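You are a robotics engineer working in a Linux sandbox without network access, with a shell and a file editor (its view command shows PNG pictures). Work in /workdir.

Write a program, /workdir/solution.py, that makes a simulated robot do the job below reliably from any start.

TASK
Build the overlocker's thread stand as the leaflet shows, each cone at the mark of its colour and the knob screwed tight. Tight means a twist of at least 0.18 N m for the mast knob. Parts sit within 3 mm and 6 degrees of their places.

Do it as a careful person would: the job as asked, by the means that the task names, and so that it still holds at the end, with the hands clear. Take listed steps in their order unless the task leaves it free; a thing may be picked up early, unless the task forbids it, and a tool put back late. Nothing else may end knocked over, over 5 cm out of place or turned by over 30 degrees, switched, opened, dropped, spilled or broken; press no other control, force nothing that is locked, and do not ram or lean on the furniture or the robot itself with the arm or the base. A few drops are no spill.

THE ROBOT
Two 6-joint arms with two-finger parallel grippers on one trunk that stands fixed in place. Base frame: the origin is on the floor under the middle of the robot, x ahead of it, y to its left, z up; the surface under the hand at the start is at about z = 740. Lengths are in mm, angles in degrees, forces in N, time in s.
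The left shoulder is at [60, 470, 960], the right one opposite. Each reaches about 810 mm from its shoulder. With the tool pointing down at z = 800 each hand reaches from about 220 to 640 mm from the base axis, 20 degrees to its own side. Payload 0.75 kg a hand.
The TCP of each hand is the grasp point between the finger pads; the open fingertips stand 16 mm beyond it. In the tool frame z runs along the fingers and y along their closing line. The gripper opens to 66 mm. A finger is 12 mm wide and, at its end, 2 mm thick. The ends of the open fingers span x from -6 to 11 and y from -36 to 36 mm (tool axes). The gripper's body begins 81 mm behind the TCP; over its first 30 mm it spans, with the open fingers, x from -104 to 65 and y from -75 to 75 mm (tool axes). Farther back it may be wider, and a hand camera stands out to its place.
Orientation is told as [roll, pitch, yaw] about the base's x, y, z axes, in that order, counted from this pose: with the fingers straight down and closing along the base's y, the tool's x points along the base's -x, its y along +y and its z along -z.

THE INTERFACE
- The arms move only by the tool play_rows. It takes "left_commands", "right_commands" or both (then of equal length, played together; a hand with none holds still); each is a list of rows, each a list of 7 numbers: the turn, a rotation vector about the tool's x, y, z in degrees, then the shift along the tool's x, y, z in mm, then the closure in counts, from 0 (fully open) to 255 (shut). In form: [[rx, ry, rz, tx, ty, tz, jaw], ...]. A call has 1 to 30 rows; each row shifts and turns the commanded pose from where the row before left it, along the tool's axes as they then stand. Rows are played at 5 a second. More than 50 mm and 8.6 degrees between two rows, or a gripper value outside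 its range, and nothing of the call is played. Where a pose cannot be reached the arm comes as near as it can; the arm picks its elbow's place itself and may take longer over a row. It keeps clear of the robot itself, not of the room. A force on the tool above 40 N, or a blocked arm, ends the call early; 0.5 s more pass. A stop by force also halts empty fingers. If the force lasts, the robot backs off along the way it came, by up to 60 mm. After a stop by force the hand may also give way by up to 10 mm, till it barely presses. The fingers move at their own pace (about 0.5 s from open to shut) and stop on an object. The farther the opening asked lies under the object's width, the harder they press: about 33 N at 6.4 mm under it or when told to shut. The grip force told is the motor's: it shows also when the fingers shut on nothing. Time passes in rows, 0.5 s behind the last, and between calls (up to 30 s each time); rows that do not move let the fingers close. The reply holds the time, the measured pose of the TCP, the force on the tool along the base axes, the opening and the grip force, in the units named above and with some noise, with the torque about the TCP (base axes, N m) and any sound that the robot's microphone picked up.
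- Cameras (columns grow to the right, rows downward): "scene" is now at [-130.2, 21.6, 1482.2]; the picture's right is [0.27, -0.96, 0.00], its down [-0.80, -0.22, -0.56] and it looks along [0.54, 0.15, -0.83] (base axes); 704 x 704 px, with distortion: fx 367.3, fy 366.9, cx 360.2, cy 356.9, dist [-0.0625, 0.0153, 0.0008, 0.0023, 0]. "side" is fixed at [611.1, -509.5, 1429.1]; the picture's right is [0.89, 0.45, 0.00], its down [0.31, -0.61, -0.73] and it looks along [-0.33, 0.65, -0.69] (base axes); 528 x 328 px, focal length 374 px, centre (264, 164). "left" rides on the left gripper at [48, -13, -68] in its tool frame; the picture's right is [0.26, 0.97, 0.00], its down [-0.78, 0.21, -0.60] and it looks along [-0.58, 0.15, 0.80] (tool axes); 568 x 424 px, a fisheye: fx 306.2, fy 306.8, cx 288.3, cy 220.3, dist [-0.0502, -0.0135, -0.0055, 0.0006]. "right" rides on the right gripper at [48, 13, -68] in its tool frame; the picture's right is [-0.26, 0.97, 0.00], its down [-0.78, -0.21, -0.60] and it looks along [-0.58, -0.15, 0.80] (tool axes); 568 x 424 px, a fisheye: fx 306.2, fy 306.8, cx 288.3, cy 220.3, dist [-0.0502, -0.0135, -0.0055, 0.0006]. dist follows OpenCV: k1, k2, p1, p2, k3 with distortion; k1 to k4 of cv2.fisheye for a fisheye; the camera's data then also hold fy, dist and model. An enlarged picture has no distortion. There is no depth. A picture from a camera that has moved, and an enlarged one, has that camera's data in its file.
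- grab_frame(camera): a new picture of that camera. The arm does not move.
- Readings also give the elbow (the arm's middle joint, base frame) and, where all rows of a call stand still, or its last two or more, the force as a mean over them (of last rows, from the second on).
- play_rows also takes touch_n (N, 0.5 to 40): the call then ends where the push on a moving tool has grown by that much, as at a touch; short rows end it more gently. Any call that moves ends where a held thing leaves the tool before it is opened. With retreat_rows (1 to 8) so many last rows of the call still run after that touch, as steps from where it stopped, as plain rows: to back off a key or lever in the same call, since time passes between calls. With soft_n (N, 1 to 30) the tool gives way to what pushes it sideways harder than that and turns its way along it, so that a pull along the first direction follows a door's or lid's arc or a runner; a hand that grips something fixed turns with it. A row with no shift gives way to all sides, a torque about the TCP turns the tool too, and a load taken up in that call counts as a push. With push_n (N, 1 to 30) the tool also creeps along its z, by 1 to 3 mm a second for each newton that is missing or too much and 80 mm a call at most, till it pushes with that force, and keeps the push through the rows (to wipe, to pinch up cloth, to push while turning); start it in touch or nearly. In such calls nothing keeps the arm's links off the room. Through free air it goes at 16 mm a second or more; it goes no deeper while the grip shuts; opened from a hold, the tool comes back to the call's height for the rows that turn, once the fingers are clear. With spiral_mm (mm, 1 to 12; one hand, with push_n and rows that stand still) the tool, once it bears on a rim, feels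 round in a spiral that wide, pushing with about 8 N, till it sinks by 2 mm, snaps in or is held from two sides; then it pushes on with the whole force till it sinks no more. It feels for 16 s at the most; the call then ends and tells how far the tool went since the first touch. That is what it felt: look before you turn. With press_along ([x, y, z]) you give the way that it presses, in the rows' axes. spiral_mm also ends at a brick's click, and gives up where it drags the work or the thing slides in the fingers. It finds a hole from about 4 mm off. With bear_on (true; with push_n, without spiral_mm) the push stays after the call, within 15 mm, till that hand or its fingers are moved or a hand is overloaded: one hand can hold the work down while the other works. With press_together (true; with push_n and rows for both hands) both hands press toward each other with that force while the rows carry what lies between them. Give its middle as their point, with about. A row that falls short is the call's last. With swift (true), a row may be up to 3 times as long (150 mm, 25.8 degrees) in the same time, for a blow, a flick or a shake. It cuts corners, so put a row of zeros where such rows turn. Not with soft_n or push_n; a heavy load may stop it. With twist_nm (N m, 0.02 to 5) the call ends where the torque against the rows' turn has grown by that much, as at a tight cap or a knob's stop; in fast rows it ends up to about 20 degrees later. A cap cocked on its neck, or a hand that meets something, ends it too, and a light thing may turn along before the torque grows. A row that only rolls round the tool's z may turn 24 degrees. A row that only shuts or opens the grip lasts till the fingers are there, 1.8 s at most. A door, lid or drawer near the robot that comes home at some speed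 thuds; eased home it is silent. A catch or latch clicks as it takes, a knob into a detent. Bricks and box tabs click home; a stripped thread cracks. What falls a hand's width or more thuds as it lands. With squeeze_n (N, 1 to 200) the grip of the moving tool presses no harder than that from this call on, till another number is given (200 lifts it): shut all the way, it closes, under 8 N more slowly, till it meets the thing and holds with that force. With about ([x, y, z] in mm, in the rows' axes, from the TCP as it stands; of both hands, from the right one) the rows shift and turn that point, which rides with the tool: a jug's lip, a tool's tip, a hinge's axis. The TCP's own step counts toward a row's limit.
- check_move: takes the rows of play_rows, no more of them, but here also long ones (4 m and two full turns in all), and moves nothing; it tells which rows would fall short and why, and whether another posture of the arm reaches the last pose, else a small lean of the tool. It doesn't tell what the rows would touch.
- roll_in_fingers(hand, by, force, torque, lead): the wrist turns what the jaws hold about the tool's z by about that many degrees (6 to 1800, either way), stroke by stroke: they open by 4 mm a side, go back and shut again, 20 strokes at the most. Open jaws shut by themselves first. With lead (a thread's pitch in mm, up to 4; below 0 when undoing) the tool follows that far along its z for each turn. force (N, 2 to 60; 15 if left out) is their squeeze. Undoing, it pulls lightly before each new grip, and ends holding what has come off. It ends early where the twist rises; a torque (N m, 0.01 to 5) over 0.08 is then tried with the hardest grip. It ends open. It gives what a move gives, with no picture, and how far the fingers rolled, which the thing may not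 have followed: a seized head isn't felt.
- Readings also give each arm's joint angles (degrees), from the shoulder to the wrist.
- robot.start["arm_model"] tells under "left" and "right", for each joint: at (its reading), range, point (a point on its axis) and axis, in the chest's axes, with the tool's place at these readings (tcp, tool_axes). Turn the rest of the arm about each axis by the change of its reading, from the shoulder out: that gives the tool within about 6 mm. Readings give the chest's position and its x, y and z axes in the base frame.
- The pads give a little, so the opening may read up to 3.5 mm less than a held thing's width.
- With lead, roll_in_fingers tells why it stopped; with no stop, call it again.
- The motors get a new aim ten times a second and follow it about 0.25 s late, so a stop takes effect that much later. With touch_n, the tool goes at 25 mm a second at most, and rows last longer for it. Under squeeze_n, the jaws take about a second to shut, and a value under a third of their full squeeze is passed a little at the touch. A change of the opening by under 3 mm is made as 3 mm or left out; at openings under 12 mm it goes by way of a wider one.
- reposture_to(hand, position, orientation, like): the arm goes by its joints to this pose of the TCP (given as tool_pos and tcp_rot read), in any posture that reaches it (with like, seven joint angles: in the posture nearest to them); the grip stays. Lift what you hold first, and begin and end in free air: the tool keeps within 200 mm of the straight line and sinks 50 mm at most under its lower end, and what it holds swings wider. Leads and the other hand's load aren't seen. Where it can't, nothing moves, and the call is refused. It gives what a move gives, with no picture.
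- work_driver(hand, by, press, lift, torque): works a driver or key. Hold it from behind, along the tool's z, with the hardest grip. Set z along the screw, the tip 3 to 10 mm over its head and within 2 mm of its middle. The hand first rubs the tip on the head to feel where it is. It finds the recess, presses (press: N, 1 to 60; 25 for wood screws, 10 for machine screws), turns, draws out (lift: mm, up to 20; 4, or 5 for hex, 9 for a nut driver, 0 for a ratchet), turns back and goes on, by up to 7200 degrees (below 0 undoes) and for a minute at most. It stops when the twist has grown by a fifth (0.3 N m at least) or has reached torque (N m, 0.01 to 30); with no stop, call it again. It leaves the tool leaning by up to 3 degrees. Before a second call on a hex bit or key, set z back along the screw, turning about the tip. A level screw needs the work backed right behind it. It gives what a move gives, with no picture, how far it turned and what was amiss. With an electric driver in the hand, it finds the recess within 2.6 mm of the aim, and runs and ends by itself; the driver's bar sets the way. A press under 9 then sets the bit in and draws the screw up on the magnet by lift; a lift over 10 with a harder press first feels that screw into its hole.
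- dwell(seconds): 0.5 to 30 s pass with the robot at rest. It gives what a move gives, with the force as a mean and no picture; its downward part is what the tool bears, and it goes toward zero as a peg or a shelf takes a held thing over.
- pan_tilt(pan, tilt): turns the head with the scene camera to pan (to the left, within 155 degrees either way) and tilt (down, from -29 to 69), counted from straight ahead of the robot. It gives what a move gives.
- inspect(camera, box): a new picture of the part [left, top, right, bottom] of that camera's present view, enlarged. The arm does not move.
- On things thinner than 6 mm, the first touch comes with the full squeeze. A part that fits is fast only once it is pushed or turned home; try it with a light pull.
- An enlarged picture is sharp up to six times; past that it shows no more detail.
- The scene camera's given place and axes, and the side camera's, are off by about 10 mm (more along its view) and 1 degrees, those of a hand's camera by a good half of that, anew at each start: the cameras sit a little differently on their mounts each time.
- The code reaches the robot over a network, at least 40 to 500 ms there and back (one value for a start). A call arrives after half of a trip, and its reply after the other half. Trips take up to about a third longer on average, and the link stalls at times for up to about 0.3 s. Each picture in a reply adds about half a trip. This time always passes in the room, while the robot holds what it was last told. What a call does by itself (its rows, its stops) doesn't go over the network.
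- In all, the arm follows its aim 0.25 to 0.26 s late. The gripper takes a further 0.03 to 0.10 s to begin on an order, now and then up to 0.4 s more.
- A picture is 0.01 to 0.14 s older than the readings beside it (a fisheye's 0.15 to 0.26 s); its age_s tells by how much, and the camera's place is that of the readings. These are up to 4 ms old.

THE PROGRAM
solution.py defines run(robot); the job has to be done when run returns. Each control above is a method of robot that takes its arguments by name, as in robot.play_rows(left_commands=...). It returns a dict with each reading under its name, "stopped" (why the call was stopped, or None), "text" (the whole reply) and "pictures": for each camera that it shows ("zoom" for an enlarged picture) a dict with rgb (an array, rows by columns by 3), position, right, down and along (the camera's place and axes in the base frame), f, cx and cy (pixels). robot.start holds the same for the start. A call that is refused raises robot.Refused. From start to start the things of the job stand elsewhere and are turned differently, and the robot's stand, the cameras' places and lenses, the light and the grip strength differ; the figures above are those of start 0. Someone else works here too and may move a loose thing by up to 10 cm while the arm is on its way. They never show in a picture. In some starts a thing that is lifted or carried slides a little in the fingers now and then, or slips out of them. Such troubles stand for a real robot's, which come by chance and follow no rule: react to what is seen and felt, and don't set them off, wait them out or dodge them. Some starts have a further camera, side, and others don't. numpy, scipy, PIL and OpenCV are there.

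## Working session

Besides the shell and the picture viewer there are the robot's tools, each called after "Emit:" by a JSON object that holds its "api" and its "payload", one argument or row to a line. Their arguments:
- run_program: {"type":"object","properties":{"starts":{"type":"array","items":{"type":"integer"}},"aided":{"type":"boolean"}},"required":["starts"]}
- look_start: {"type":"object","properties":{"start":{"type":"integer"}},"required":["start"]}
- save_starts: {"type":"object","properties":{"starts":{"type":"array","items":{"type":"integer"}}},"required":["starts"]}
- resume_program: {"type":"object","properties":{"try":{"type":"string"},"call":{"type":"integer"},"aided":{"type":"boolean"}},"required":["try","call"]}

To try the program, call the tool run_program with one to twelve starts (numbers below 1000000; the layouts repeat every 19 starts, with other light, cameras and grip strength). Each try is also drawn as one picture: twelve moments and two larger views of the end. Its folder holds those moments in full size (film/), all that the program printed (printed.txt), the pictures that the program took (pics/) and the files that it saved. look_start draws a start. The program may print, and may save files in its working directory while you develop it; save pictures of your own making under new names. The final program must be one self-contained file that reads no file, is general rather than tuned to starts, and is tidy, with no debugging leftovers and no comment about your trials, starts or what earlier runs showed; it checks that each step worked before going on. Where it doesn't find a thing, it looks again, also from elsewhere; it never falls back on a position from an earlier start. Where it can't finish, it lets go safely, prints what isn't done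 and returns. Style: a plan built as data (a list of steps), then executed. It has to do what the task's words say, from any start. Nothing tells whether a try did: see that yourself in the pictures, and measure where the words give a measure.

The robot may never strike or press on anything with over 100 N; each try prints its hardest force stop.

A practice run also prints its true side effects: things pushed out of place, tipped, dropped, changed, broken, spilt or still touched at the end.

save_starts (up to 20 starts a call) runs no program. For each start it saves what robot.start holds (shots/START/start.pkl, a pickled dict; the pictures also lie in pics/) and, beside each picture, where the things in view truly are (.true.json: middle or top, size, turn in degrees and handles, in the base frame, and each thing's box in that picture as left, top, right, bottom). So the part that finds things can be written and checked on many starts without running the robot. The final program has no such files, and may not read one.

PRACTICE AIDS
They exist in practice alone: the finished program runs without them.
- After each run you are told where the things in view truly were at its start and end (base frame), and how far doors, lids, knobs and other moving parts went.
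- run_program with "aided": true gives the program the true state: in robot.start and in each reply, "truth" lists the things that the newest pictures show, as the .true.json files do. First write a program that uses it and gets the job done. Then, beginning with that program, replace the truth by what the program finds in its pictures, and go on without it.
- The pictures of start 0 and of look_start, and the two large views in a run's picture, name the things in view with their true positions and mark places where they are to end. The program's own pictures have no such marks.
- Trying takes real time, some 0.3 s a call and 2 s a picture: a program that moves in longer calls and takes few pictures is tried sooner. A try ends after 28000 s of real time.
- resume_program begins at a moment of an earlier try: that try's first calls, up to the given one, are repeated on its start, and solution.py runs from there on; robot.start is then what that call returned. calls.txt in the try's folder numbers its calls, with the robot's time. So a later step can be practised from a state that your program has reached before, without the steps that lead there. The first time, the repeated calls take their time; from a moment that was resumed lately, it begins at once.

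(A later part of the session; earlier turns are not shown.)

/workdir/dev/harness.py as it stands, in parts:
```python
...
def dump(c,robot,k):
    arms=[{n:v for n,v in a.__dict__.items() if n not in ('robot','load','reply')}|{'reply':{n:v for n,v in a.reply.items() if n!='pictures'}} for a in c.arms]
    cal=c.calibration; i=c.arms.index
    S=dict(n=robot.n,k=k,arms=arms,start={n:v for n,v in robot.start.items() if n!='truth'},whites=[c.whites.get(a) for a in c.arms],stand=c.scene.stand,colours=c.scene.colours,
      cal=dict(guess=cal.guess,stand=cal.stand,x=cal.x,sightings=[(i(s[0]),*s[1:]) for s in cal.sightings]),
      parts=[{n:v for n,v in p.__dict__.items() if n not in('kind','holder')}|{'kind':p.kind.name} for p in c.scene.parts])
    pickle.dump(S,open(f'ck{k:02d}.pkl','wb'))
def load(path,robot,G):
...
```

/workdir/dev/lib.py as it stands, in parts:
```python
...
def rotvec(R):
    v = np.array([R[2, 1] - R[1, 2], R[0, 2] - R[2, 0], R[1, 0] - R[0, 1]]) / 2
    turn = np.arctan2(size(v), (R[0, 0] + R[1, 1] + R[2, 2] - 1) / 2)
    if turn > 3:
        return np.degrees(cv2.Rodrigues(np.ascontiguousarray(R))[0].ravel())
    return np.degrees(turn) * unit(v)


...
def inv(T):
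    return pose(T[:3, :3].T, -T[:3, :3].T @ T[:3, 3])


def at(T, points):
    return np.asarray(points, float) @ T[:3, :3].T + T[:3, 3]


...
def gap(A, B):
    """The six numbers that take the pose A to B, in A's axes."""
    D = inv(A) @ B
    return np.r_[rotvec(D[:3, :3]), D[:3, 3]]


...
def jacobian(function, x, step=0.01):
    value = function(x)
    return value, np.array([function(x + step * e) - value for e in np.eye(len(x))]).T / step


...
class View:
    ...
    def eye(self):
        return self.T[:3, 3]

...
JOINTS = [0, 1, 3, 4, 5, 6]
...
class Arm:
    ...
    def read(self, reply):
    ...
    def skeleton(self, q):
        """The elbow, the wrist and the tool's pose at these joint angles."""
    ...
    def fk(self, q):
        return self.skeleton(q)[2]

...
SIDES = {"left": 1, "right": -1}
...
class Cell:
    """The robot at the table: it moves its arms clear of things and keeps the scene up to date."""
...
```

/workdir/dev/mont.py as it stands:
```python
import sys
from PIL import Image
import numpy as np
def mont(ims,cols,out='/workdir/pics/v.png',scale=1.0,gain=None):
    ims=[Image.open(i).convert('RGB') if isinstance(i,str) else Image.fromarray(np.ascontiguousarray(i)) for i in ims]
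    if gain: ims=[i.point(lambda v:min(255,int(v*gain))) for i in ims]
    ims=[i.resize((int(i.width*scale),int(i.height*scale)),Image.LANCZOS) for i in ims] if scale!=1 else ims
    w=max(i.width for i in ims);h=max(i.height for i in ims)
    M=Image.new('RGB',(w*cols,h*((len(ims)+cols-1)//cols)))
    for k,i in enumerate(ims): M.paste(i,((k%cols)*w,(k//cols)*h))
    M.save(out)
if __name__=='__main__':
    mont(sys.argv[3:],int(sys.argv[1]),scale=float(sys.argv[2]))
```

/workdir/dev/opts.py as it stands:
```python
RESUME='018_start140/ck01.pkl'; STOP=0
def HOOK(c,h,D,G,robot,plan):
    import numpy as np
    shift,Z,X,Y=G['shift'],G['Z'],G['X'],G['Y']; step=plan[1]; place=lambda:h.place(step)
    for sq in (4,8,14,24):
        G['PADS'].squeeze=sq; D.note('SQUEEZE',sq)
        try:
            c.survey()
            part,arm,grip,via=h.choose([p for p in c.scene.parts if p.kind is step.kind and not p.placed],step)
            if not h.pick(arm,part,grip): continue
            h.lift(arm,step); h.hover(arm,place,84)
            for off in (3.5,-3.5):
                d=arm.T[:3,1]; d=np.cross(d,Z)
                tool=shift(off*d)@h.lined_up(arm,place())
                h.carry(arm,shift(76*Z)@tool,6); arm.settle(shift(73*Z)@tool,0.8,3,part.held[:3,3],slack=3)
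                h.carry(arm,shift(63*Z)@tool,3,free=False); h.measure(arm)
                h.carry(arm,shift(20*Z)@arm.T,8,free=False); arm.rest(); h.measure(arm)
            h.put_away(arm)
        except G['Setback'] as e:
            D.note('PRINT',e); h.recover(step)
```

```bash
cd /workdir/dev; echo "STOP=99" > opts.py; cat > fric2.py <<'E'
from dv import *
import types
S=pickle.load(open('/workdir/runs/018_start140/ck01.pkl','rb'))
c=Cell(types.SimpleNamespace(start=S['start']))
for run in ('020_start147',):
    o=pickle.load(open(f'/workdir/runs/{run}/fric.pkl','rb'))
    for side,q0,d,rec in o[:9]:
        a=c.arms[side=='right']; print(side,q0.round(),d)
        last=None
        for aim,q,f,r in rec:
            print('   e',(aim-q),'| dq',(q-last[1]) if last else '', '| cart',a.fk(q)[:3,3]-a.fk(aim)[:3,3]); last=(aim,q)
E
python3 fric2.py
```

```text
left [  42.   -8.  128.  -56.   28. -105.] [-0.8 -3.  -3.  -2.5 -2.   2. ]
   e [ 0.54  0.72  0.31 -0.92  0.73  0.77] | dq  | cart [ 2.3  -0.91  6.03]
   e [ 0.36 -1.29 -0.14 -1.21  0.33  0.92] | dq [-1.42 -3.99 -5.55 -4.71 -3.6   3.84] | cart [  0.84   0.35 -11.62]
   e [ 0.29 -1.11 -0.2  -0.46  0.25  0.09] | dq [-0.03 -0.28 -0.04 -0.85 -0.02  0.93] | cart [ 0.96  0.61 -9.99]
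   e [ 0.18 -0.91 -0.24 -0.79  0.19  0.26] | dq [ 0.01 -0.31 -0.06  0.23 -0.04 -0.07] | cart [-0.01  0.26 -9.17]
   e [ 0.24 -0.85 -0.27 -1.09  0.06  0.62] | dq [-0.16 -0.16 -0.07  0.21  0.03 -0.26] | cart [-0.17  1.1  -9.45]
   e [ 0.34 -0.78 -0.21 -1.19  0.21  0.76] | dq [-0.1  -0.06 -0.06  0.09 -0.16 -0.14] | cart [ 0.23  1.11 -8.55]
   e [ 0.43  1.09  0.05 -0.56  0.46  0.17] | dq [ 1.81  4.43  6.04  4.67  4.05 -3.71] | cart [1.3  0.39 7.13]
   e [ 0.27  0.95  0.22 -0.89  0.46  0.6 ] | dq [ 0.46  0.44  0.13  0.64  0.3  -0.73] | cart [ 1.05 -1.28  6.8 ]
   e [ 0.19  0.91  0.05 -0.08  0.24 -0.25] | dq [ 0.39  0.34  0.46 -0.51  0.51  0.55] | cart [ 1.13 -0.3   6.31]
   e [ 0.33  1.09 -0.07 -0.18  0.44 -0.16] | dq [ 0.15  0.12  0.42  0.4   0.1  -0.39] | cart [1.15 0.22 6.68]
left [ 38.  43.  45. -17. 118. 146.] [-0.8 -3.   3.   2.5 -2.  -2. ]
   e [ 0.3   0.49 -0.41 -0.93  0.27  0.33] | dq  | cart [-0.54  0.33  1.19]
   e [-0.05 -1.81  0.34 -0.25 -0.07 -0.22] | dq [-1.24 -3.7   5.25  4.32 -3.65 -3.44] | cart [  0.31  -1.76 -13.21]
   e [-0.03 -1.51 -0.07 -0.36  0.29 -0.13] | dq [-0.13 -0.39  0.51  0.21 -0.46 -0.19] | cart [  0.17  -1.64 -13.01]
   e [-0.07 -1.57  0.01 -0.23  0.18 -0.16] | dq [-0.05 -0.04  0.02 -0.03  0.01 -0.06] | cart [  0.12  -1.61 -12.91]
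   e [ 0.1  -1.47 -0.13 -0.55  0.43 -0.1 ] | dq [-0.27 -0.2   0.24  0.42 -0.35 -0.17] | cart [  0.58  -1.39 -13.21]
   e [ 0.07 -1.44 -0.01 -0.46  0.33 -0.05] | dq [ 0.02 -0.03 -0.12 -0.09  0.09 -0.05] | cart [  0.68  -1.39 -12.31]
   e [ 0.22  0.52 -0.2  -0.56  0.33  0.25] | dq [ 1.76  4.34 -6.11 -5.2   4.3   4.  ] | cart [0.36 0.13 2.39]
   e [ 0.27  0.46 -0.3  -0.55  0.24  0.48] | dq [ 0.25  0.35 -0.21 -0.31  0.4   0.07] | cart [0.16 0.83 1.77]
   e [ 0.28  0.43 -0.34 -0.64  0.11  0.15] | dq [ 0.3   0.33 -0.25 -0.21  0.43  0.64] | cart [-0.42  0.94  1.44]
   e [ 0.39  0.57 -0.41 -0.83  0.37  0.2 ] | dq [ 0.19  0.16 -0.24 -0.11  0.04  0.24] | cart [0.31 1.04 1.72]
left [  5.  -8. 118. -13.  98. -24.] [ 0.8 -3.  -3.  -2.5  2.  -2. ]
   e [ 0.28  0.51 -0.15 -0.68  0.43  0.76] | dq  | cart [ 0.   -1.33  0.17]
   e [ 0.91 -0.84 -0.76 -0.87  0.68  0.63] | dq [ 0.97 -4.65 -5.38 -4.8   3.76 -3.87] | cart [-1.38  0.68 -7.6 ]
   e [ 0.99 -0.9  -0.71 -0.94  0.73  0.74] | dq [ 0.02 -0.04 -0.15 -0.04  0.05 -0.21] | cart [-1.    0.75 -7.76]
   e [ 0.9  -0.66 -0.69 -1.01  0.71  0.68] | dq [ 0.18 -0.34 -0.13 -0.03  0.11 -0.04] | cart [-1.12  0.21 -6.83]
   e [ 0.71 -0.5  -0.77 -0.91  0.52  0.6 ] | dq [ 0.3  -0.26 -0.02 -0.2   0.29 -0.02] | cart [-2.03 -0.12 -6.2 ]
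   e [ 0.55 -0.46 -0.65 -0.75  0.45  0.61] | dq [ 0.16 -0.04 -0.11 -0.16  0.07 -0.01] | cart [-1.63 -0.22 -5.4 ]
   e [ 0.33  0.46  0.3  -0.82  0.08  0.95] | dq [-1.68  5.38  5.34  5.37 -3.93  3.96] | cart [ 1.2  -1.73  1.87]
   e [ 0.17  0.59  0.21 -0.86  0.22  0.74] | dq [-0.14  0.17  0.39  0.34 -0.44  0.51] | cart [ 1.23 -2.42  1.78]
   e [ 0.19  0.46  0.16 -0.58  0.24  1.06] | dq [-0.32  0.43  0.36  0.02 -0.32 -0.02] | cart [ 1.18 -1.41  1.28]
   e [ 0.08  0.46  0.21 -0.6   0.28  0.81] | dq [-0.2   0.3   0.24  0.33 -0.33  0.54] | cart [ 1.65 -1.88  1.35]
left [ 77.  49.  32. -34. 112. -73.] [ 0.8  3.  -3.   2.5  2.  -2. ]
   e [-0.26 -1.94  0.67  0.02 -0.38  0.35] | dq  | cart [ -2.02  -2.58 -14.12]
   e [-0.06  0.97 -1.28  0.4   0.37 -0.55] | dq [ 1.4   3.09 -4.05  4.62  3.25 -3.09] | cart [0.42 1.91 3.71]
   e [ 0.02  0.34 -0.19  0.47 -0.01 -0.44] | dq [ 0.01  0.72 -1.19  0.03  0.47 -0.21] | cart [1.32 0.96 3.08]
   e [ 0.05 -0.6   1.75  0.47 -0.92  0.44] | dq [ 0.07  1.05 -2.04  0.1   1.02 -0.98] | cart [ 1.11 -0.29  3.35]
   e [ 0.1  -0.47  1.59  0.57 -0.77  0.36] | dq [ 0.05 -0.04  0.07 -0.   -0.05 -0.02] | cart [ 1.91 -0.15  3.91]
   e [ 0.08 -0.48  1.58  0.56 -0.76  0.33] | dq [ 0.02  0.02  0.01  0.01 -0.01  0.03] | cart [ 1.71 -0.25  3.71]
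   e [-0.38 -2.01  0.22 -0.03 -0.12 -0.12] | dq [-1.45 -4.77  7.66 -4.71 -4.94  4.75] | cart [ -2.92  -2.98 -16.92]
   e [-0.42 -1.73 -0.2   0.08  0.18 -0.25] | dq [-0.26 -0.58  0.71 -0.41 -0.6   0.43] | cart [ -2.76  -3.07 -16.21]
   e [-0.34 -2.    0.15  0.01 -0.22  0.09] | dq [-0.39 -0.03 -0.04 -0.23  0.1  -0.05] | cart [ -2.58  -2.48 -17.01]
   e [-0.37 -1.92  0.2   0.12 -0.07  0.04] | dq [-0.27 -0.38  0.25 -0.41 -0.45  0.35] | cart [ -2.29  -3.11 -15.91]
left [30. 14. 87.  1. 81. 33.] [ 0.8  3.   3.   2.5 -2.   2. ]
   e [ 0.17 -0.77 -1.31 -0.6   0.56  0.02] | dq  | cart [ -2.56   0.5  -12.66]
   e [ 0.16  0.8   0.26 -0.49 -0.28  0.37] | dq [ 1.61  4.42  4.44  4.89 -3.16  3.66] | cart [ 0.11 -0.66  7.2 ]
   e [ 0.21  0.73  0.23 -0.47 -0.16  0.35] | dq [ 0.05  0.17  0.13  0.07 -0.23  0.12] | cart [ 0.61 -0.45  6.51]
   e [ 0.23  0.79  0.22 -0.38 -0.1   0.38] | dq [ 0.08  0.05  0.11  0.01 -0.16  0.07] | cart [ 1.02 -0.14  6.81]
   e [ 0.17  0.91 -0.12 -0.49  0.13  0.39] | dq [ 0.17 -0.02  0.44  0.22 -0.32  0.1 ] | cart [-0.17 -0.44  6.02]
   e [ 0.12  0.84 -0.15 -0.47  0.08  0.34] | dq [ 0.05  0.07  0.02 -0.02  0.04  0.05] | cart [-0.57 -0.54  5.42]
   e [ 0.26 -1.03 -1.27 -0.71  0.61  0.12] | dq [-2.04 -4.43 -5.17 -5.07  3.77 -4.08] | cart [ -1.96   0.5  -14.36]
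   e [ 0.16 -0.98 -1.03 -0.58  0.36  0.09] | dq [-0.2  -0.34 -0.55 -0.42  0.55 -0.27] | cart [ -1.92   0.14 -12.78]
   e [ 0.21 -0.95 -1.04 -0.61  0.34  0.11] | dq [-0.34 -0.33 -0.29 -0.28  0.32 -0.32] | cart [ -1.84   0.34 -12.61]
   e [ 0.24 -0.98 -0.91 -0.85  0.26  0.06] | dq [-0.33 -0.27 -0.43 -0.05  0.38 -0.25] | cart [ -1.8   -0.38 -12.23]
left [  4.  -6. 115. -13.  81. 131.] [ 0.8  3.  -3.   2.5  2.   2. ]
   e [ 0.3  -0.93 -0.18 -1.2   0.56  0.39] | dq  | cart [ 0.48 -2.66 -6.48]
   e [ 0.56  0.48 -1.14 -0.71  1.14  0.8 ] | dq [ 1.34  4.59 -5.04  4.51  3.42  3.59] | cart [-2.46  0.52 -3.62]
   e [ 0.4   0.59 -1.16 -0.66  1.12  0.67] | dq [ 0.26 -0.01 -0.07  0.06  0.12  0.23] | cart [-2.62 -0.13 -3.16]
   e [ 0.54  0.55 -1.21 -0.62  1.23  0.8 ] | dq [-0.04  0.14 -0.05  0.06 -0.02 -0.04] | cart [-2.48  0.72 -3.59]
   e [ 0.59  0.07 -0.66 -1.05  0.71  0.74] | dq [ 0.05  0.59 -0.66  0.53  0.62  0.16] | cart [-1.53 -0.52 -3.53]
   e [ 0.61  0.04 -0.53 -1.12  0.68  0.79] | dq [-0.02  0.02 -0.12  0.07  0.03 -0.05] | cart [-1.03 -0.72 -3.13]
   e [ 0.34 -0.87 -0.22 -1.2   0.55  0.43] | dq [-1.63 -5.39  5.99 -5.23 -4.17 -3.94] | cart [ 0.18 -2.46 -6.38]
   e [ 0.25 -1.03 -0.19 -1.2   0.43  0.44] | dq [-0.21 -0.14  0.27 -0.3  -0.18 -0.31] | cart [ 0.01 -2.85 -6.96]
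   e [ 0.21 -1.05  0.   -1.07  0.35  0.35] | dq [-0.26 -0.28  0.1  -0.43 -0.22 -0.21] | cart [ 0.86 -2.63 -6.04]
   e [ 0.27 -1.22  0.11 -1.35  0.16  0.18] | dq [-0.36 -0.12  0.19 -0.03 -0.1  -0.13] | cart [ 0.62 -3.2  -6.51]
left [ -7.   3. 102.  -0.  75. 120.] [ 0.8 -3.  -3.   2.5 -2.   2. ]
   e [ 0.3  -0.04 -0.17 -1.23  0.89  0.82] | dq  | cart [ 2.4  -2.04 -1.51]
   e [ 0.89 -1.28 -1.04 -1.32  0.06  1.14] | dq [ 1.02 -4.76 -5.12  5.09 -3.17  3.68] | cart [ -3.36   1.16 -14.12]
   e [ 0.75 -1.36 -0.69 -1.15 -0.05  0.94] | dq [ 0.24 -0.02 -0.45 -0.07  0.01  0.3 ] | cart [ -2.04   0.98 -12.82]
   e [ 0.84 -1.49 -0.68 -1.29 -0.22  1.19] | dq [ 0.01  0.03 -0.11  0.24  0.06 -0.15] | cart [ -2.41   1.1  -13.73]
   e [ 0.74 -1.35 -0.8  -1.21  0.19  1.16] | dq [ 0.2  -0.24  0.02  0.02 -0.51  0.14] | cart [ -1.58   0.82 -13.34]
   e [ 0.69 -1.26 -0.85 -1.24  0.29  1.11] | dq [ 0.05 -0.09  0.05  0.03 -0.1   0.05] | cart [ -1.48   0.42 -12.94]
   e [ 0.22  0.16 -0.25 -1.31  0.68  0.66] | dq [-1.43  4.88  5.7  -5.24  3.91 -3.85] | cart [ 1.4  -2.94 -0.61]
   e [ 0.25  0.27 -0.26 -1.2   0.64  0.5 ] | dq [-0.33  0.19  0.31 -0.41  0.34 -0.14] | cart [ 1.15 -2.43 -0.01]
   e [ 0.14  0.21 -0.01 -1.04  0.37  0.36] | dq [-0.18  0.36  0.04 -0.46  0.57 -0.16] | cart [ 1.64 -2.5   0.83]
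   e [ 0.4   0.25 -0.15 -1.3   0.47  0.94] | dq [-0.57  0.26  0.44 -0.03  0.2  -0.88] | cart [ 1.06 -1.92  0.32]
left [61. 34. 55. 13. 95. 72.] [-0.8  3.  -3.   2.5  2.   2. ]
   e [-0.12 -2.06  0.91  0.12 -0.27 -0.36] | dq  | cart [  0.88  -2.99 -13.42]
   e [-0.3  -0.16  0.63  0.33 -0.22  0.04] | dq [-1.43  4.1  -5.72  4.79  3.96  3.6 ] | cart [-0.75 -1.67  1.41]
   e [-0.3  -0.    0.4   0.3   0.04  0.04] | dq [-0.09 -0.06  0.13  0.13 -0.16  0.1 ] | cart [-0.89 -1.87  1.69]
   e [-0.32  0.02  0.11  0.42  0.33  0.1 ] | dq [-0.09  0.08  0.19 -0.02 -0.19  0.04] | cart [-0.62 -1.77  0.26]
   e [-0.32  0.1   0.02  0.43  0.42  0.2 ] | dq [-0.1   0.02 -0.    0.1   0.01  0.01] | cart [-0.66 -1.77  0.43]
   e [-0.3   0.07  0.07  0.43  0.39  0.21] | dq [-0.02  0.03 -0.05 -0.    0.03 -0.01] | cart [-0.46 -1.77  0.43]
   e [ 0.19 -1.62  0.12 -0.13  0.18 -0.2 ] | dq [ 1.41 -4.61  6.25 -4.75 -4.09 -3.89] | cart [  1.99  -1.09 -13.52]
   e [ 0.11 -1.86  0.41 -0.   -0.17 -0.28] | dq [ 0.39 -0.06  0.   -0.42  0.06 -0.22] | cart [  1.64  -1.12 -14.08]
   e [ 0.12 -2.04  0.93 -0.1  -0.48 -0.23] | dq [ 0.29 -0.12 -0.21 -0.2   0.01 -0.36] | cart [  1.79  -1.96 -12.94]
   e [ 0.21 -1.79  0.5  -0.06 -0.09 -0.29] | dq [ 0.21 -0.55  0.73 -0.34 -0.69 -0.24] | cart [  2.54  -1.41 -13.01]
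left [ 45.  47.  36.   4.  94. 123.] [-0.8  3.  -3.  -2.5  2.  -2. ]
   e [ 0.25 -2.64  1.68 -0.08 -0.86  0.17] | dq  | cart [  3.06   0.03 -17.12]
   e [ 0.17  0.04  0.42 -0.5  -0.35  0.05] | dq [-1.52  3.32 -4.73 -4.58  3.49 -3.87] | cart [-0.05 -0.04  2.66]
   e [ 0.13  0.32 -0.02 -0.55 -0.01  0.02] | dq [-0.06 -0.18  0.34 -0.05 -0.24 -0.07] | cart [-0.43 -0.45  3.14]
   e [ 0.12  0.17  0.17 -0.61 -0.09  0.01] | dq [-0.09  0.26 -0.29 -0.03  0.18 -0.09] | cart [-0.51 -0.86  2.62]
   e [ 0.05  0.17  0.12 -0.68 -0.08 -0.05] | dq [-0.04  0.09 -0.05 -0.03  0.09 -0.04] | cart [-1.18 -1.38  2.4 ]
   e [ 0.08  0.06  0.36 -0.68 -0.2  -0.03] | dq [-0.02  0.12 -0.24  0.    0.12 -0.02] | cart [-0.88 -1.38  2.5 ]
   e [ 0.2  -2.03  0.45 -0.1  -0.11  0.3 ] | dq [ 1.77 -4.21  6.2   4.72 -4.39  3.97] | cart [  1.96   0.33 -17.62]
   e [ 0.21 -2.16  0.51 -0.28 -0.3   0.21] | dq [ 0.29 -0.17  0.24  0.48 -0.11  0.38] | cart [  1.27   0.29 -18.55]
   e [ 0.17 -2.29  0.97 -0.12 -0.43  0.24] | dq [ 0.34 -0.17 -0.16  0.14 -0.17  0.27] | cart [  2.1   -0.28 -17.39]
   e [ 0.16 -2.44  1.23 -0.18 -0.65  0.32] | dq [ 0.31 -0.15  0.05  0.37 -0.08  0.23] | cart [  1.85  -0.58 -17.53]
```

```bash
cd /workdir/dev; ls; ls ../runs | head -30; cat > t20.py <<'E'
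from dv import *
D=[]
for f in sorted(glob.glob('/workdir/runs/018_*/ck*.pkl')):
    S=pickle.load(open(f,'rb')); c=Cell(types.SimpleNamespace(start=S['start']))
    for a,d in zip(c.arms,S['arms']):
        if a.side=='left':
            a.read(d['reply']); j=np.array(d['reply']['left_joint angles'])[JOINTS]
            D.append((f[14:26],np.r_[a.q-j,gap(a.fk(a.q),a.fk(j))]))
for r in sorted({d[0] for d in D}):
    A=np.array([d[1] for d in D if d[0]==r]); print(r,len(A),A.mean(0),A.std(0))
print(S['arms'][0]['reply'].keys())
E
python3 t20.py; head -c 1500 ../runs/018_start140/calls.txt
```

```text
__pycache__
ba.py
bagn.py
build.py
cover.py
det.py
devlog.py
devrun.py
dv.py
explore1.py
explore2.py
explore3.py
explore4.py
explore5.py
explore6.py
explore7.py
explore8.py
fake.py
fing.py
fr.py
fric.py
fric2.py
geo.py
harness.py
kin0.py
lib.py
mont.py
mstat.py
opts.py
ov.py
pad1.py
pad2.py
poses0.pkl
rep.py
self1.py
self2.py
t1.py
t10.py
t11.py
t12.py
t13.py
t14.py
t15.py
t2.py
t3.py
t4.py
t5.py
t6.py
t7.py
t8.py
t9.py
v0.py
w.py
002_start0
003_start0
004_start10
004_start6
004_start9
005_start0
006_start1
006_start10
006_start12
006_start13
006_start3
006_start9
007_start0
007_start1
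008_start0
008_start1
009_start0
009_start1
010_start0
010_start22
010_start29
010_start9
011_start9
012_start9
013_start9
014_start9
015_start9
016_start114
016_start116
016_start117
018_start114 16 [-0.02  0.   -0.01  0.01 -0.04  0.03 -0.    0.06  0.05  0.18 -0.14  0.04] [0.04 0.04 0.04 0.06 0.06 0.05 0.04 0.04 0.05 0.2  0.24 0.17]
018_start116 3 [ 0.05 -0.05  0.03 -0.01 -0.03  0.12 -0.01  0.04  0.07 -0.12  0.21  0.13] [0.01 0.03 0.03 0.03 0.05 0.02 0.05 0.02 0.01 0.21 0.08 0.05]
018_start124 2 [-0.03 -0.03 -0.01  0.02  0.01  0.01  0.02  0.03  0.05 -0.06 -0.12  0.21] [0.01 0.02 0.03 0.03 0.06 0.02 0.01 0.01 0.01 0.16 0.09 0.25]
018_start126 1 [-0.    0.02 -0.04 -0.07 -0.06  0.12  0.06  0.09  0.13  0.41 -0.22  0.12] [0. 0. 0. 0. 0. 0. 0. 0. 0. 0. 0. 0.]
018_start136 11 [-0.02  0.05 -0.04  0.03 -0.01  0.01 -0.02  0.01  0.04  0.21 -0.12 -0.14] [0.04 0.04 0.06 0.04 0.03 0.05 0.03 0.05 0.06 0.17 0.28 0.17]
018_start137 16 [-0.01  0.05 -0.03  0.01 -0.03  0.02 -0.01  0.04  0.02  0.14 -0.1  -0.26] [0.04 0.04 0.05 0.05 0.07 0.05 0.04 0.05 0.04 0.18 0.27 0.24]
018_start138 16 [-0.02 -0.03  0.04  0.02 -0.06  0.   -0.01  0.05  0.04 -0.07 -0.03 -0.01] [0.03 0.03 0.04 0.05 0.06 0.06 0.04 0.07 0.05 0.22 0.21 0.21]
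018_start139 11 [-0.03 -0.02  0.   -0.   -0.05  0.03 -0.    0.07  0.06  0.07 -0.2   0.1 ] [0.03 0.03 0.03 0.03 0.05 0.04 0.05 0.07 0.06 0.31 0.18 0.26]
018_start140 16 [ 0.   -0.03  0.06  0.03 -0.05  0.04 -0.02  0.03  0.04  0.02  0.04 -0.13] [0.03 0.03 0.04 0.05 0.04 0.05 0.05 0.04 0.05 0.2  0.29 0.18]
018_start141 16 [ 0.01 -0.   -0.05  0.03  0.03  0.04  0.    0.03  0.04  0.07 -0.01  0.19] [0.02 0.03 0.05 0.03 0.05 0.04 0.03 0.04 0.04 0.25 0.14 0.19]
018_start146 16 [-0.01 -0.03  0.04  0.01 -0.04  0.05 -0.01  0.03  0.05  0.03  0.11  0.02] [0.05 0.05 0.09 0.05 0.08 0.05 0.05 0.06 0.05 0.3  0.26 0.35]
018_start147 15 [-0.03 -0.05  0.06  0.03 -0.06  0.02 -0.01  0.06  0.05  0.05 -0.06  0.09] [0.04 0.03 0.07 0.05 0.06 0.05 0.05 0.05 0.05 0.27 0.3  0.28]
dict_keys(['stopped', 'text', 'time', 'left_tool_pos', 'left_tcp_rot', 'left_force', 'left_ft_torque', 'left_gripper_width', 'left_finger_force', 'left_joint angles', 'left_elbow', 'right_tool_pos', 'right_tcp_rot', 'right_force', 'right_ft_torque', 'right_gripper_width', 'right_finger_force', 'right_joint angles', 'right_elbow', "left joints allow a turn about the tool's z of", 'chest position', 'chest axes', 'head pan, tilt', 'truth'])
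1 3.9 s play_rows
2 5.7 s play_rows
3 6.7 s play_rows
4 7.1 s grab_frame
5 7.7 s grab_frame
6 12.9 s play_rows
7 13.9 s play_rows
8 14.3 s grab_frame
9 15.1 s grab_frame
10 19.6 s play_rows
11 20.6 s play_rows
12 20.9 s grab_frame
13 28.1 s play_rows
14 31.5 s play_rows
15 32.5 s play_rows
16 32.8 s grab_frame
17 37.9 s play_rows
18 38.9 s play_rows
19 39.3 s grab_frame
20 43.8 s play_rows
21 44.8 s play_rows
22 45.1 s grab_frame
23 50.6 s play_rows
24 54.7 s play_rows
25 55.7 s play_rows
26 56.0 s grab_frame
27 56.7 s grab_frame
28 63.9 s play_rows
29 64.9 s play_rows
30 65.3 s grab_frame
31 66.0 s grab_frame
32 70.7 s play_rows
33 71.7 s play_rows
34 72.1 s grab_frame
35 72.7 s grab_frame
36 77.7 s play_rows
37 78.8 s play_rows
38 79.0 s grab_frame
39 79.7 s grab_frame
40 84.7 s play_rows
41 87.9 s play_rows
42 89.0 s play_rows
43 89.3 s grab_frame
44 108.9 s play_rows
45 112.6 s play_rows
46 113.7 s play_rows
47 114.0 s grab_frame
48 122.7 s play_rows
49 123.7 s play_rows
50 124.1 s grab_frame
51 129.1 s play_rows
52 131.3 s play_rows
53 132.3 s play_rows
54 132.7 s grab_frame
55 138.0 s play_rows
56 139.0 s play_rows
57 139.3 s grab_frame
58 143.9 s play_rows
59 144.9 s play_rows
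60 145.3 s grab_frame
61 150.0 s play_rows
62 151.1 s play_rows
63 151.4 s grab_frame
64 158.9 s play_rows
65 160.0 s play_rows
66 160.3 s grab_frame
67 166.8 s play_rows
68 169.5 s play_rows
69 170.6 s play_rows
70 170.8 s grab_frame
71 175.5 s play_rows
72 177.7 s play_rows
73 178.7 s play_rows
```

```bash
cd /workdir/dev; cat > fric3.py <<'E'
from dv import *
S=pickle.load(open('/workdir/runs/018_start140/ck01.pkl','rb'))
c=Cell(types.SimpleNamespace(start=S['start']))
def wtw(A,B,p0):
    D=B@inv(A); return np.r_[rotvec(D[:3,:3]),at(D,p0)-p0]
for run in ('020_start147','020_start141'):
  o=pickle.load(open(f'/workdir/runs/{run}/fric.pkl','rb'))
  for side in ('left','right'):
    a=c.arms[side=='right']; R=[]
    for sd,q0,d,rec in o:
        if sd!=side: continue
        E=np.array([r[0]-r[1] for r in rec]); mid=(E[1:5].mean(0)+E[6:10].mean(0))/2; half=(E[1:5].mean(0)-E[6:10].mean(0))/2*np.sign(d)
        p0=np.array([350,SIDES[side]*200,1060.])
        _,J=jacobian(lambda q:wtw(a.fk(q0),a.fk(q),p0),q0)
        R.append((q0,mid,half,J))
    Mid=np.array([r[1] for r in R]); Ji=np.array([np.linalg.inv(r[3]) for r in R]); n=len(R)
    A=np.concatenate([Ji,np.tile(np.eye(6),(n,1,1))],2).reshape(-1,12)
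    x=np.linalg.lstsq(A,Mid.ravel(),rcond=None)[0]; res=Mid-(A@x).reshape(n,6)
    print(run,side,n,'sd',Mid.std(0),'->',res.std(0),'x',x)
    if side=='left': print(np.c_[[r[0] for r in R],[r[3]@(r[1]-x[6:]) for r in R]][::2].round(1))
E
python3 fric3.py; grep -c . ../runs/020_start147/texts.txt; grep -v "\[\]$" ../runs/020_start147/texts.txt | cut -c1-250 | head -20
```

```text
020_start147 left 45 sd [0.25 0.33 0.44 0.61 0.38 0.56] -> [0.12 0.35 0.27 0.18 0.29 0.22] x [ 1.09e+00  7.34e-01 -2.41e+10 -1.14e+11 -1.22e+11 -7.42e+00 -2.41e+10 -1.29e+00 -5.32e-01 -7.30e-02  3.69e-01  1.52e-01]
[[ 4.15e+01 -7.90e+00  1.28e+02 -5.59e+01  2.79e+01 -1.05e+02  1.40e+00  1.00e+00 -2.41e+10 -1.14e+11 -1.22e+11 -1.17e+01]
 [ 5.20e+00 -8.20e+00  1.18e+02 -1.30e+01  9.79e+01 -2.45e+01  1.10e+00  1.30e+00 -2.41e+10 -1.14e+11 -1.22e+11 -1.21e+01]
 [ 3.04e+01  1.36e+01  8.65e+01  7.00e-01  8.10e+01  3.29e+01  1.00e+00  7.00e-01 -2.41e+10 -1.14e+11 -1.22e+11 -9.30e+00]
 [-7.30e+00  3.40e+00  1.02e+02 -0.00e+00  7.45e+01  1.20e+02  1.00e+00  8.00e-01 -2.41e+10 -1.14e+11 -1.22e+11 -9.40e+00]
 [ 4.53e+01  4.70e+01  3.63e+01  4.30e+00  9.39e+01  1.24e+02  7.00e-01  2.00e-01 -2.41e+10 -1.14e+11 -1.22e+11 -5.90e+00]
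 [ 5.35e+01  8.30e+00  9.17e+01 -1.20e+00  8.24e+01  1.54e+02  1.20e+00  8.00e-01 -2.41e+10 -1.14e+11 -1.22e+11 -8.40e+00]
 [-4.20e+00 -3.15e+01  1.37e+02  2.13e+01  7.68e+01 -9.97e+01  9.00e-01  1.30e+00 -2.41e+10 -1.14e+11 -1.22e+11 -1.07e+01]
 [-2.40e+00 -2.12e+01  1.34e+02  4.24e+01  6.34e+01 -9.43e+01  1.10e+00  1.10e+00 -2.41e+10 -1.14e+11 -1.22e+11 -1.09e+01]
 [ 4.25e+01  1.63e+01  9.03e+01 -1.77e+01  8.03e+01 -6.63e+01  1.30e+00  7.00e-01 -2.41e+10 -1.14e+11 -1.22e+11 -8.30e+00]
 [ 9.50e+00 -3.96e+01  1.53e+02  1.21e+01  1.96e+01  1.65e+02  1.40e+00  1.20e+00 -2.41e+10 -1.14e+11 -1.22e+11 -1.04e+01]
 [ 4.56e+01  2.92e+01  6.87e+01  3.60e+00  7.39e+01  1.56e+02  1.00e+00  5.00e-01 -2.41e+10 -1.14e+11 -1.22e+11 -6.70e+00]
 [ 4.54e+01  2.67e+01  7.17e+01  3.17e+01  7.59e+01  9.69e+01  8.00e-01  6.00e-01 -2.41e+10 -1.14e+11 -1.22e+11 -6.60e+00]
 [ 1.30e+01 -4.60e+00  1.21e+02  9.40e+00  9.33e+01  1.65e+01  1.20e+00  1.20e+00 -2.41e+10 -1.14e+11 -1.22e+11 -9.20e+00]
 [ 6.60e+01  3.81e+01  4.83e+01  5.60e+00  1.05e+02  2.68e+01  7.00e-01  8.00e-01 -2.41e+10 -1.14e+11 -1.22e+11 -6.80e+00]
 [-4.00e-01 -2.36e+01  1.27e+02 -5.20e+00  7.44e+01  6.73e+01  1.10e+00  1.30e+00 -2.41e+10 -1.14e+11 -1.22e+11 -9.20e+00]
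 [ 4.27e+01  1.26e+01  9.38e+01  1.51e+01  4.99e+01 -3.34e+01  9.00e-01  6.00e-01 -2.41e+10 -1.14e+11 -1.22e+11 -6.70e+00]
 [ 5.65e+01 -1.48e+01  1.30e+02 -3.62e+01  3.36e+01 -1.25e+02  1.50e+00  1.00e+00 -2.41e+10 -1.14e+11 -1.22e+11 -9.00e+00]
 [ 1.00e+01  7.90e+00  1.01e+02  8.60e+00  1.01e+02 -1.64e+02  1.10e+00  1.10e+00 -2.41e+10 -1.14e+11 -1.22e+11 -6.40e+00]
 [ 3.25e+01 -5.20e+00  1.10e+02  7.20e+00  8.79e+01 -1.50e+02  1.40e+00  1.20e+00 -2.41e+10 -1.14e+11 -1.22e+11 -7.20e+00]
 [ 6.16e+01  1.95e+01  9.24e+01 -3.39e+01  1.02e+02  1.35e+02  1.50e+00  1.00e+00 -2.41e+10 -1.14e+11 -1.22e+11 -6.90e+00]
 [-6.30e+00 -1.05e+01  1.15e+02  1.24e+01  7.92e+01 -1.09e+02  1.10e+00  1.20e+00 -2.41e+10 -1.14e+11 -1.22e+11 -6.10e+00]
 [ 1.82e+01  2.85e+01  8.63e+01 -4.74e+01  9.73e+01  1.26e+02  1.40e+00  9.00e-01 -2.41e+10 -1.14e+11 -1.22e+11 -5.30e+00]
 [ 1.93e+01 -6.70e+00  1.18e+02 -1.90e+00  6.59e+01 -1.50e+02  1.20e+00  1.00e+00 -2.41e+10 -1.14e+11 -1.22e+11 -6.00e+00]]
020_start147 right 15 sd [0.16 0.49 0.47 0.71 0.26 0.51] -> [0.09 0.32 0.26 0.22 0.18 0.18] x [-7.13e-01  1.21e+00 -2.70e+10  1.27e+11 -1.37e+11 -9.63e+00  2.70e+10 -1.50e+00 -4.24e-01 -5.40e-03  2.17e-01  2.39e-01]
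020_start141 left 45 sd [0.3  0.51 0.39 0.45 0.28 0.47] -> [0.19 0.47 0.23 0.24 0.18 0.28] x [ 7.88e-01  7.35e-01 -2.06e+10 -9.72e+10 -1.04e+11 -6.06e+00 -2.06e+10 -1.10e+00 -3.79e-01  3.70e-02  7.28e-02 -4.21e-02]
[[-1.49e+01 -2.05e+01  1.31e+02  4.00e+00  8.12e+01 -1.62e+02  8.00e-01  1.30e+00 -2.06e+10 -9.72e+10 -1.04e+11 -1.04e+01]
 [ 1.13e+01 -6.28e+01  1.60e+02 -2.87e+01  5.36e+01  4.88e+01  1.30e+00  1.70e+00 -2.06e+10 -9.72e+10 -1.04e+11 -1.41e+01]
 [ 5.08e+01  4.09e+01  4.56e+01  4.40e+00  8.90e+01 -4.48e+01  4.00e-01  5.00e-01 -2.06e+10 -9.72e+10 -1.04e+11 -4.70e+00]
 [ 4.24e+01  3.60e+00  1.09e+02 -1.84e+01  7.91e+01 -5.29e+01  1.10e+00  8.00e-01 -2.06e+10 -9.72e+10 -1.04e+11 -7.80e+00]
 [ 5.72e+01  4.05e+01  6.19e+01 -4.67e+01  1.06e+02 -6.12e+01  9.00e-01  2.00e-01 -2.06e+10 -9.72e+10 -1.04e+11 -3.60e+00]
 [ 6.80e+01  2.04e+01  8.42e+01 -1.44e+01  5.18e+01 -1.48e+02  5.00e-01  5.00e-01 -2.06e+10 -9.72e+10 -1.04e+11 -4.50e+00]
 [ 5.14e+01  8.00e-01  1.07e+02  1.90e+00  6.57e+01 -1.59e+01  9.00e-01  7.00e-01 -2.06e+10 -9.72e+10 -1.04e+11 -6.80e+00]
 [ 1.90e+00  1.20e+01  1.05e+02  5.62e+01  6.65e+01  7.39e+01  5.00e-01  8.00e-01 -2.06e+10 -9.72e+10 -1.04e+11 -5.50e+00]
 [ 5.72e+01 -2.07e+01  1.41e+02  2.14e+01  1.85e+01 -2.77e+01  1.10e+00  1.00e+00 -2.06e+10 -9.72e+10 -1.04e+11 -9.60e+00]
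 [-1.50e+00  2.14e+01  8.09e+01 -1.07e+01  1.05e+02  1.58e+02  9.00e-01  9.00e-01 -2.06e+10 -9.72e+10 -1.04e+11 -7.30e+00]
 [ 5.27e+01  5.10e+00  1.11e+02  4.52e+01  4.20e+01 -7.46e+01  6.00e-01  9.00e-01 -2.06e+10 -9.72e+10 -1.04e+11 -6.40e+00]
 [-1.03e+01  1.00e+00  1.07e+02  6.00e-01  7.24e+01 -1.07e+02  7.00e-01  9.00e-01 -2.06e+10 -9.72e+10 -1.04e+11 -6.70e+00]
 [ 3.69e+01 -1.04e+01  1.31e+02 -5.97e+01  5.04e+01 -8.13e+01  1.20e+00  1.00e+00 -2.06e+10 -9.72e+10 -1.04e+11 -9.10e+00]
 [ 5.87e+01  4.73e+01  4.37e+01  2.44e+01  1.18e+02 -1.37e+02  5.00e-01  8.00e-01 -2.06e+10 -9.72e+10 -1.04e+11 -2.60e+00]
 [ 3.90e+01 -2.20e+00  1.12e+02 -5.60e+00  9.06e+01 -1.51e+01  9.00e-01  1.00e+00 -2.06e+10 -9.72e+10 -1.04e+11 -7.10e+00]
 [ 3.26e+01 -2.00e+01  1.31e+02  3.52e+01  6.51e+01  8.94e+01  8.00e-01  1.40e+00 -2.06e+10 -9.72e+10 -1.04e+11 -8.70e+00]
 [ 5.55e+01  1.52e+01  8.22e+01 -9.80e+00  8.63e+01 -6.84e+01  7.00e-01  8.00e-01 -2.06e+10 -9.72e+10 -1.04e+11 -4.40e+00]
 [ 4.16e+01  4.41e+01  3.45e+01  4.00e+00  1.09e+02  2.68e+01  2.00e-01  3.00e-01 -2.06e+10 -9.72e+10 -1.04e+11 -1.90e+00]
 [ 1.78e+01  2.49e+01  7.80e+01 -7.20e+00  9.72e+01 -1.97e+01  7.00e-01  6.00e-01 -2.06e+10 -9.72e+10 -1.04e+11 -4.20e+00]
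 [ 7.80e+00 -2.88e+01  1.49e+02 -4.32e+01  2.35e+01  5.75e+01  8.00e-01  1.30e+00 -2.06e+10 -9.72e+10 -1.04e+11 -8.60e+00]
 [ 3.50e+00  9.20e+00  1.01e+02  2.56e+01  6.55e+01  9.52e+01  6.00e-01  8.00e-01 -2.06e+10 -9.72e+10 -1.04e+11 -4.60e+00]
 [ 5.73e+01  2.60e+00  1.01e+02 -7.20e+00  7.55e+01  8.39e+01  7.00e-01  7.00e-01 -2.06e+10 -9.72e+10 -1.04e+11 -6.10e+00]
 [ 1.99e+01  1.09e+01  1.05e+02  5.64e+01  6.32e+01 -1.03e+02  3.00e-01  7.00e-01 -2.06e+10 -9.72e+10 -1.04e+11 -3.90e+00]]
020_start141 right 15 sd [0.16 0.32 0.28 0.26 0.26 0.34] -> [0.09 0.27 0.25 0.16 0.14 0.15] x [-9.82e-01  4.80e-01  1.97e+10 -9.30e+10  9.99e+10 -5.75e+00 -1.97e+10 -1.05e+00 -3.73e-01 -6.90e-03  1.74e-01  1.80e-01]grep: ../runs/020_start147/texts.txt: No such file or directory
grep: ../runs/020_start147/texts.txt: No such file or directory
```

```bash
cd /workdir/dev; cat > fric4.py <<'E'
from dv import *
from scipy.optimize import least_squares
S=pickle.load(open('/workdir/runs/018_start140/ck01.pkl','rb'))
c=Cell(types.SimpleNamespace(start=S['start']))
def heights(a,q):
    e,w,T=a.skeleton(q); return np.array([e[2],w[2],T[2,3],100*T[2,0]])
sets=[]
for run in ('020_start147','020_start141'):
  o=pickle.load(open(f'/workdir/runs/{run}/fric.pkl','rb'))
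  for side in ('left','right'):
    a=c.arms[side=='right']; R=[]
    for sd,q0,d,rec in o:
        if sd!=side: continue
        p0=np.array([350,SIDES[side]*200,1060.])
        for k,s in ((0,-1),(1,1),(2,1),(3,1),(4,1),(5,1),(6,-1),(7,-1),(8,-1),(9,-1)):
            aim,q=rec[k][:2]
            def wtw(B):
                D=B@inv(a.fk(q)); return np.r_[rotvec(D[:3,:3]),at(D,p0)-p0]
            _,J=jacobian(lambda x:wtw(a.fk(x)),q); _,G=jacobian(lambda x:heights(a,x),q)
            _,Jt=jacobian(lambda x:np.r_[rotvec(a.fk(x)[:3,:3]@a.fk(q)[:3,:3].T),a.fk(x)[:3,3]],q)
            R.append((k,q,aim-q,s*np.sign(d),np.linalg.inv(J),G.T*57.3/1000,Jt))
    sets.append([np.array(x) for x in zip(*R)])
pickle.dump(sets,open('fricsets.pkl','wb'))
E
python3 fric4.py; cat > fric5.py <<'E'
from dv import *
from scipy.optimize import least_squares
sets=pickle.load(open('fricsets.pkl','rb'))
W=np.array([1,1,1,5,5,5])*0+np.array([1/.2]*3+[1/.7]*3)
def model(x,i,s):
    k,q,e,d,Ji,G,Jt=s
    m=np.r_[x[:2],1,x[2]]; comp=np.r_[0,x[3:8]]; f0=x[8:14]; f1=np.r_[0,x[14:19]]; gain=np.r_[1,x[19:22]][i]; fg=np.r_[1,x[22:25]][i]
    tau=G@m
    return Ji@x[25+6*i:31+6*i]+gain*comp*tau+fg*d*(f0+f1*np.abs(tau)),tau
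def res(x):
    out=[]
    for i,s in enumerate(sets):
        r=s[2]-model(x,i,s)[0]; sel=s[0]>0
        out.append((np.einsum('nij,nj->ni',s[6],r)*W)[sel].ravel())
    return np.concatenate(out)
x0=np.r_[0.5,0.5,0,[1]*5,[.1]*6,[.1]*5,[1]*6,np.zeros(24)]
x=least_squares(res,x0,loss='soft_l1').x
print('m',x[:3],'comp',x[3:8],'f0',x[8:14],'f1',x[14:19],'gain',x[19:22],x[22:25]); print(x[25:].reshape(4,6))
for i,s in enumerate(sets):
    m,tau=model(x,i,s); r=s[2]-m; C=np.einsum('nij,nj->ni',s[6],r)
    print(i,'joint sd',r[s[0]>0].std(0),'cart sd',C[s[0]>0].std(0),'tau',tau.mean(0))
    print('    between consecutive',(C.reshape(-1,10,6)[:,[3,4,8,9]]-C.reshape(-1,10,6)[:,[2,3,7,8]]).reshape(-1,6).std(0)/1.41,'dwell',(C.reshape(-1,10,6)[:,5]-C.reshape(-1,10,6)[:,4]).std(0)/1.41)
    print('    by k',np.array([np.mean((r*s[3])[s[0]==k],axis=0) for k in range(10)]).T[1])
E
python3 fric5.py
```

```text
m [0.96 2.13 0.02] comp [  0.81   0.37   2.16   1.07 -49.66] f0 [0.13 0.38 0.36 0.1  0.16 0.17] f1 [   0.39    0.      0.42   -0.22 -202.29] gain [0.99 1.04 1.02] [1.12 1.05 1.02]
[[ 1.17  0.72 -0.01  0.69 -0.17 -5.32]
 [-0.59  1.    0.08  0.71  0.05 -6.68]
 [ 0.76  0.81 -0.09  1.48  0.01 -5.9 ]
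 [-1.12  0.57 -0.04 -0.03  1.03 -6.23]]
0 joint sd [0.16 0.26 0.4  0.36 0.35 0.44] cart sd [0.16 0.17 0.14 1.01 0.99 1.7 ] tau [ 0.   -1.4  -0.9   0.    0.01 -0.  ]
    between consecutive [0.12 0.12 0.1  0.39 0.38 0.48] dwell [0.06 0.06 0.06 0.28 0.17 0.45]
    by k [ 0.04  0.01 -0.03 -0.06 -0.08 -0.13  0.03  0.04  0.05  0.04]
1 joint sd [0.12 0.29 0.47 0.16 0.27 0.2 ] cart sd [0.17 0.16 0.14 1.2  0.78 0.91] tau [ 0.   -1.46 -0.89  0.01  0.02 -0.  ]
    between consecutive [0.13 0.13 0.12 0.37 0.44 0.63] dwell [0.04 0.05 0.04 0.27 0.15 0.31]
    by k [-0.07  0.16  0.12  0.07  0.04 -0.04  0.08  0.01 -0.02 -0.02]
2 joint sd [0.22 0.23 0.32 0.28 0.24 0.38] cart sd [0.2  0.18 0.16 0.76 0.91 1.29] tau [ 0.   -1.33 -0.88 -0.    0.02  0.  ]
    between consecutive [0.14 0.14 0.12 0.38 0.43 0.64] dwell [0.06 0.09 0.04 0.29 0.27 0.53]
    by k [ 0.05  0.01 -0.03 -0.06 -0.07 -0.11  0.04  0.01  0.01  0.03]
3 joint sd [0.13 0.2  0.36 0.16 0.25 0.25] cart sd [0.16 0.14 0.15 0.68 0.78 1.06] tau [ 0.   -1.41 -0.84 -0.    0.06  0.  ]
    between consecutive [0.11 0.12 0.11 0.33 0.32 0.39] dwell [0.07 0.06 0.06 0.28 0.36 0.38]
    by k [ 0.04 -0.1  -0.12 -0.07 -0.07 -0.13  0.01 -0.01 -0.02 -0.05]
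```

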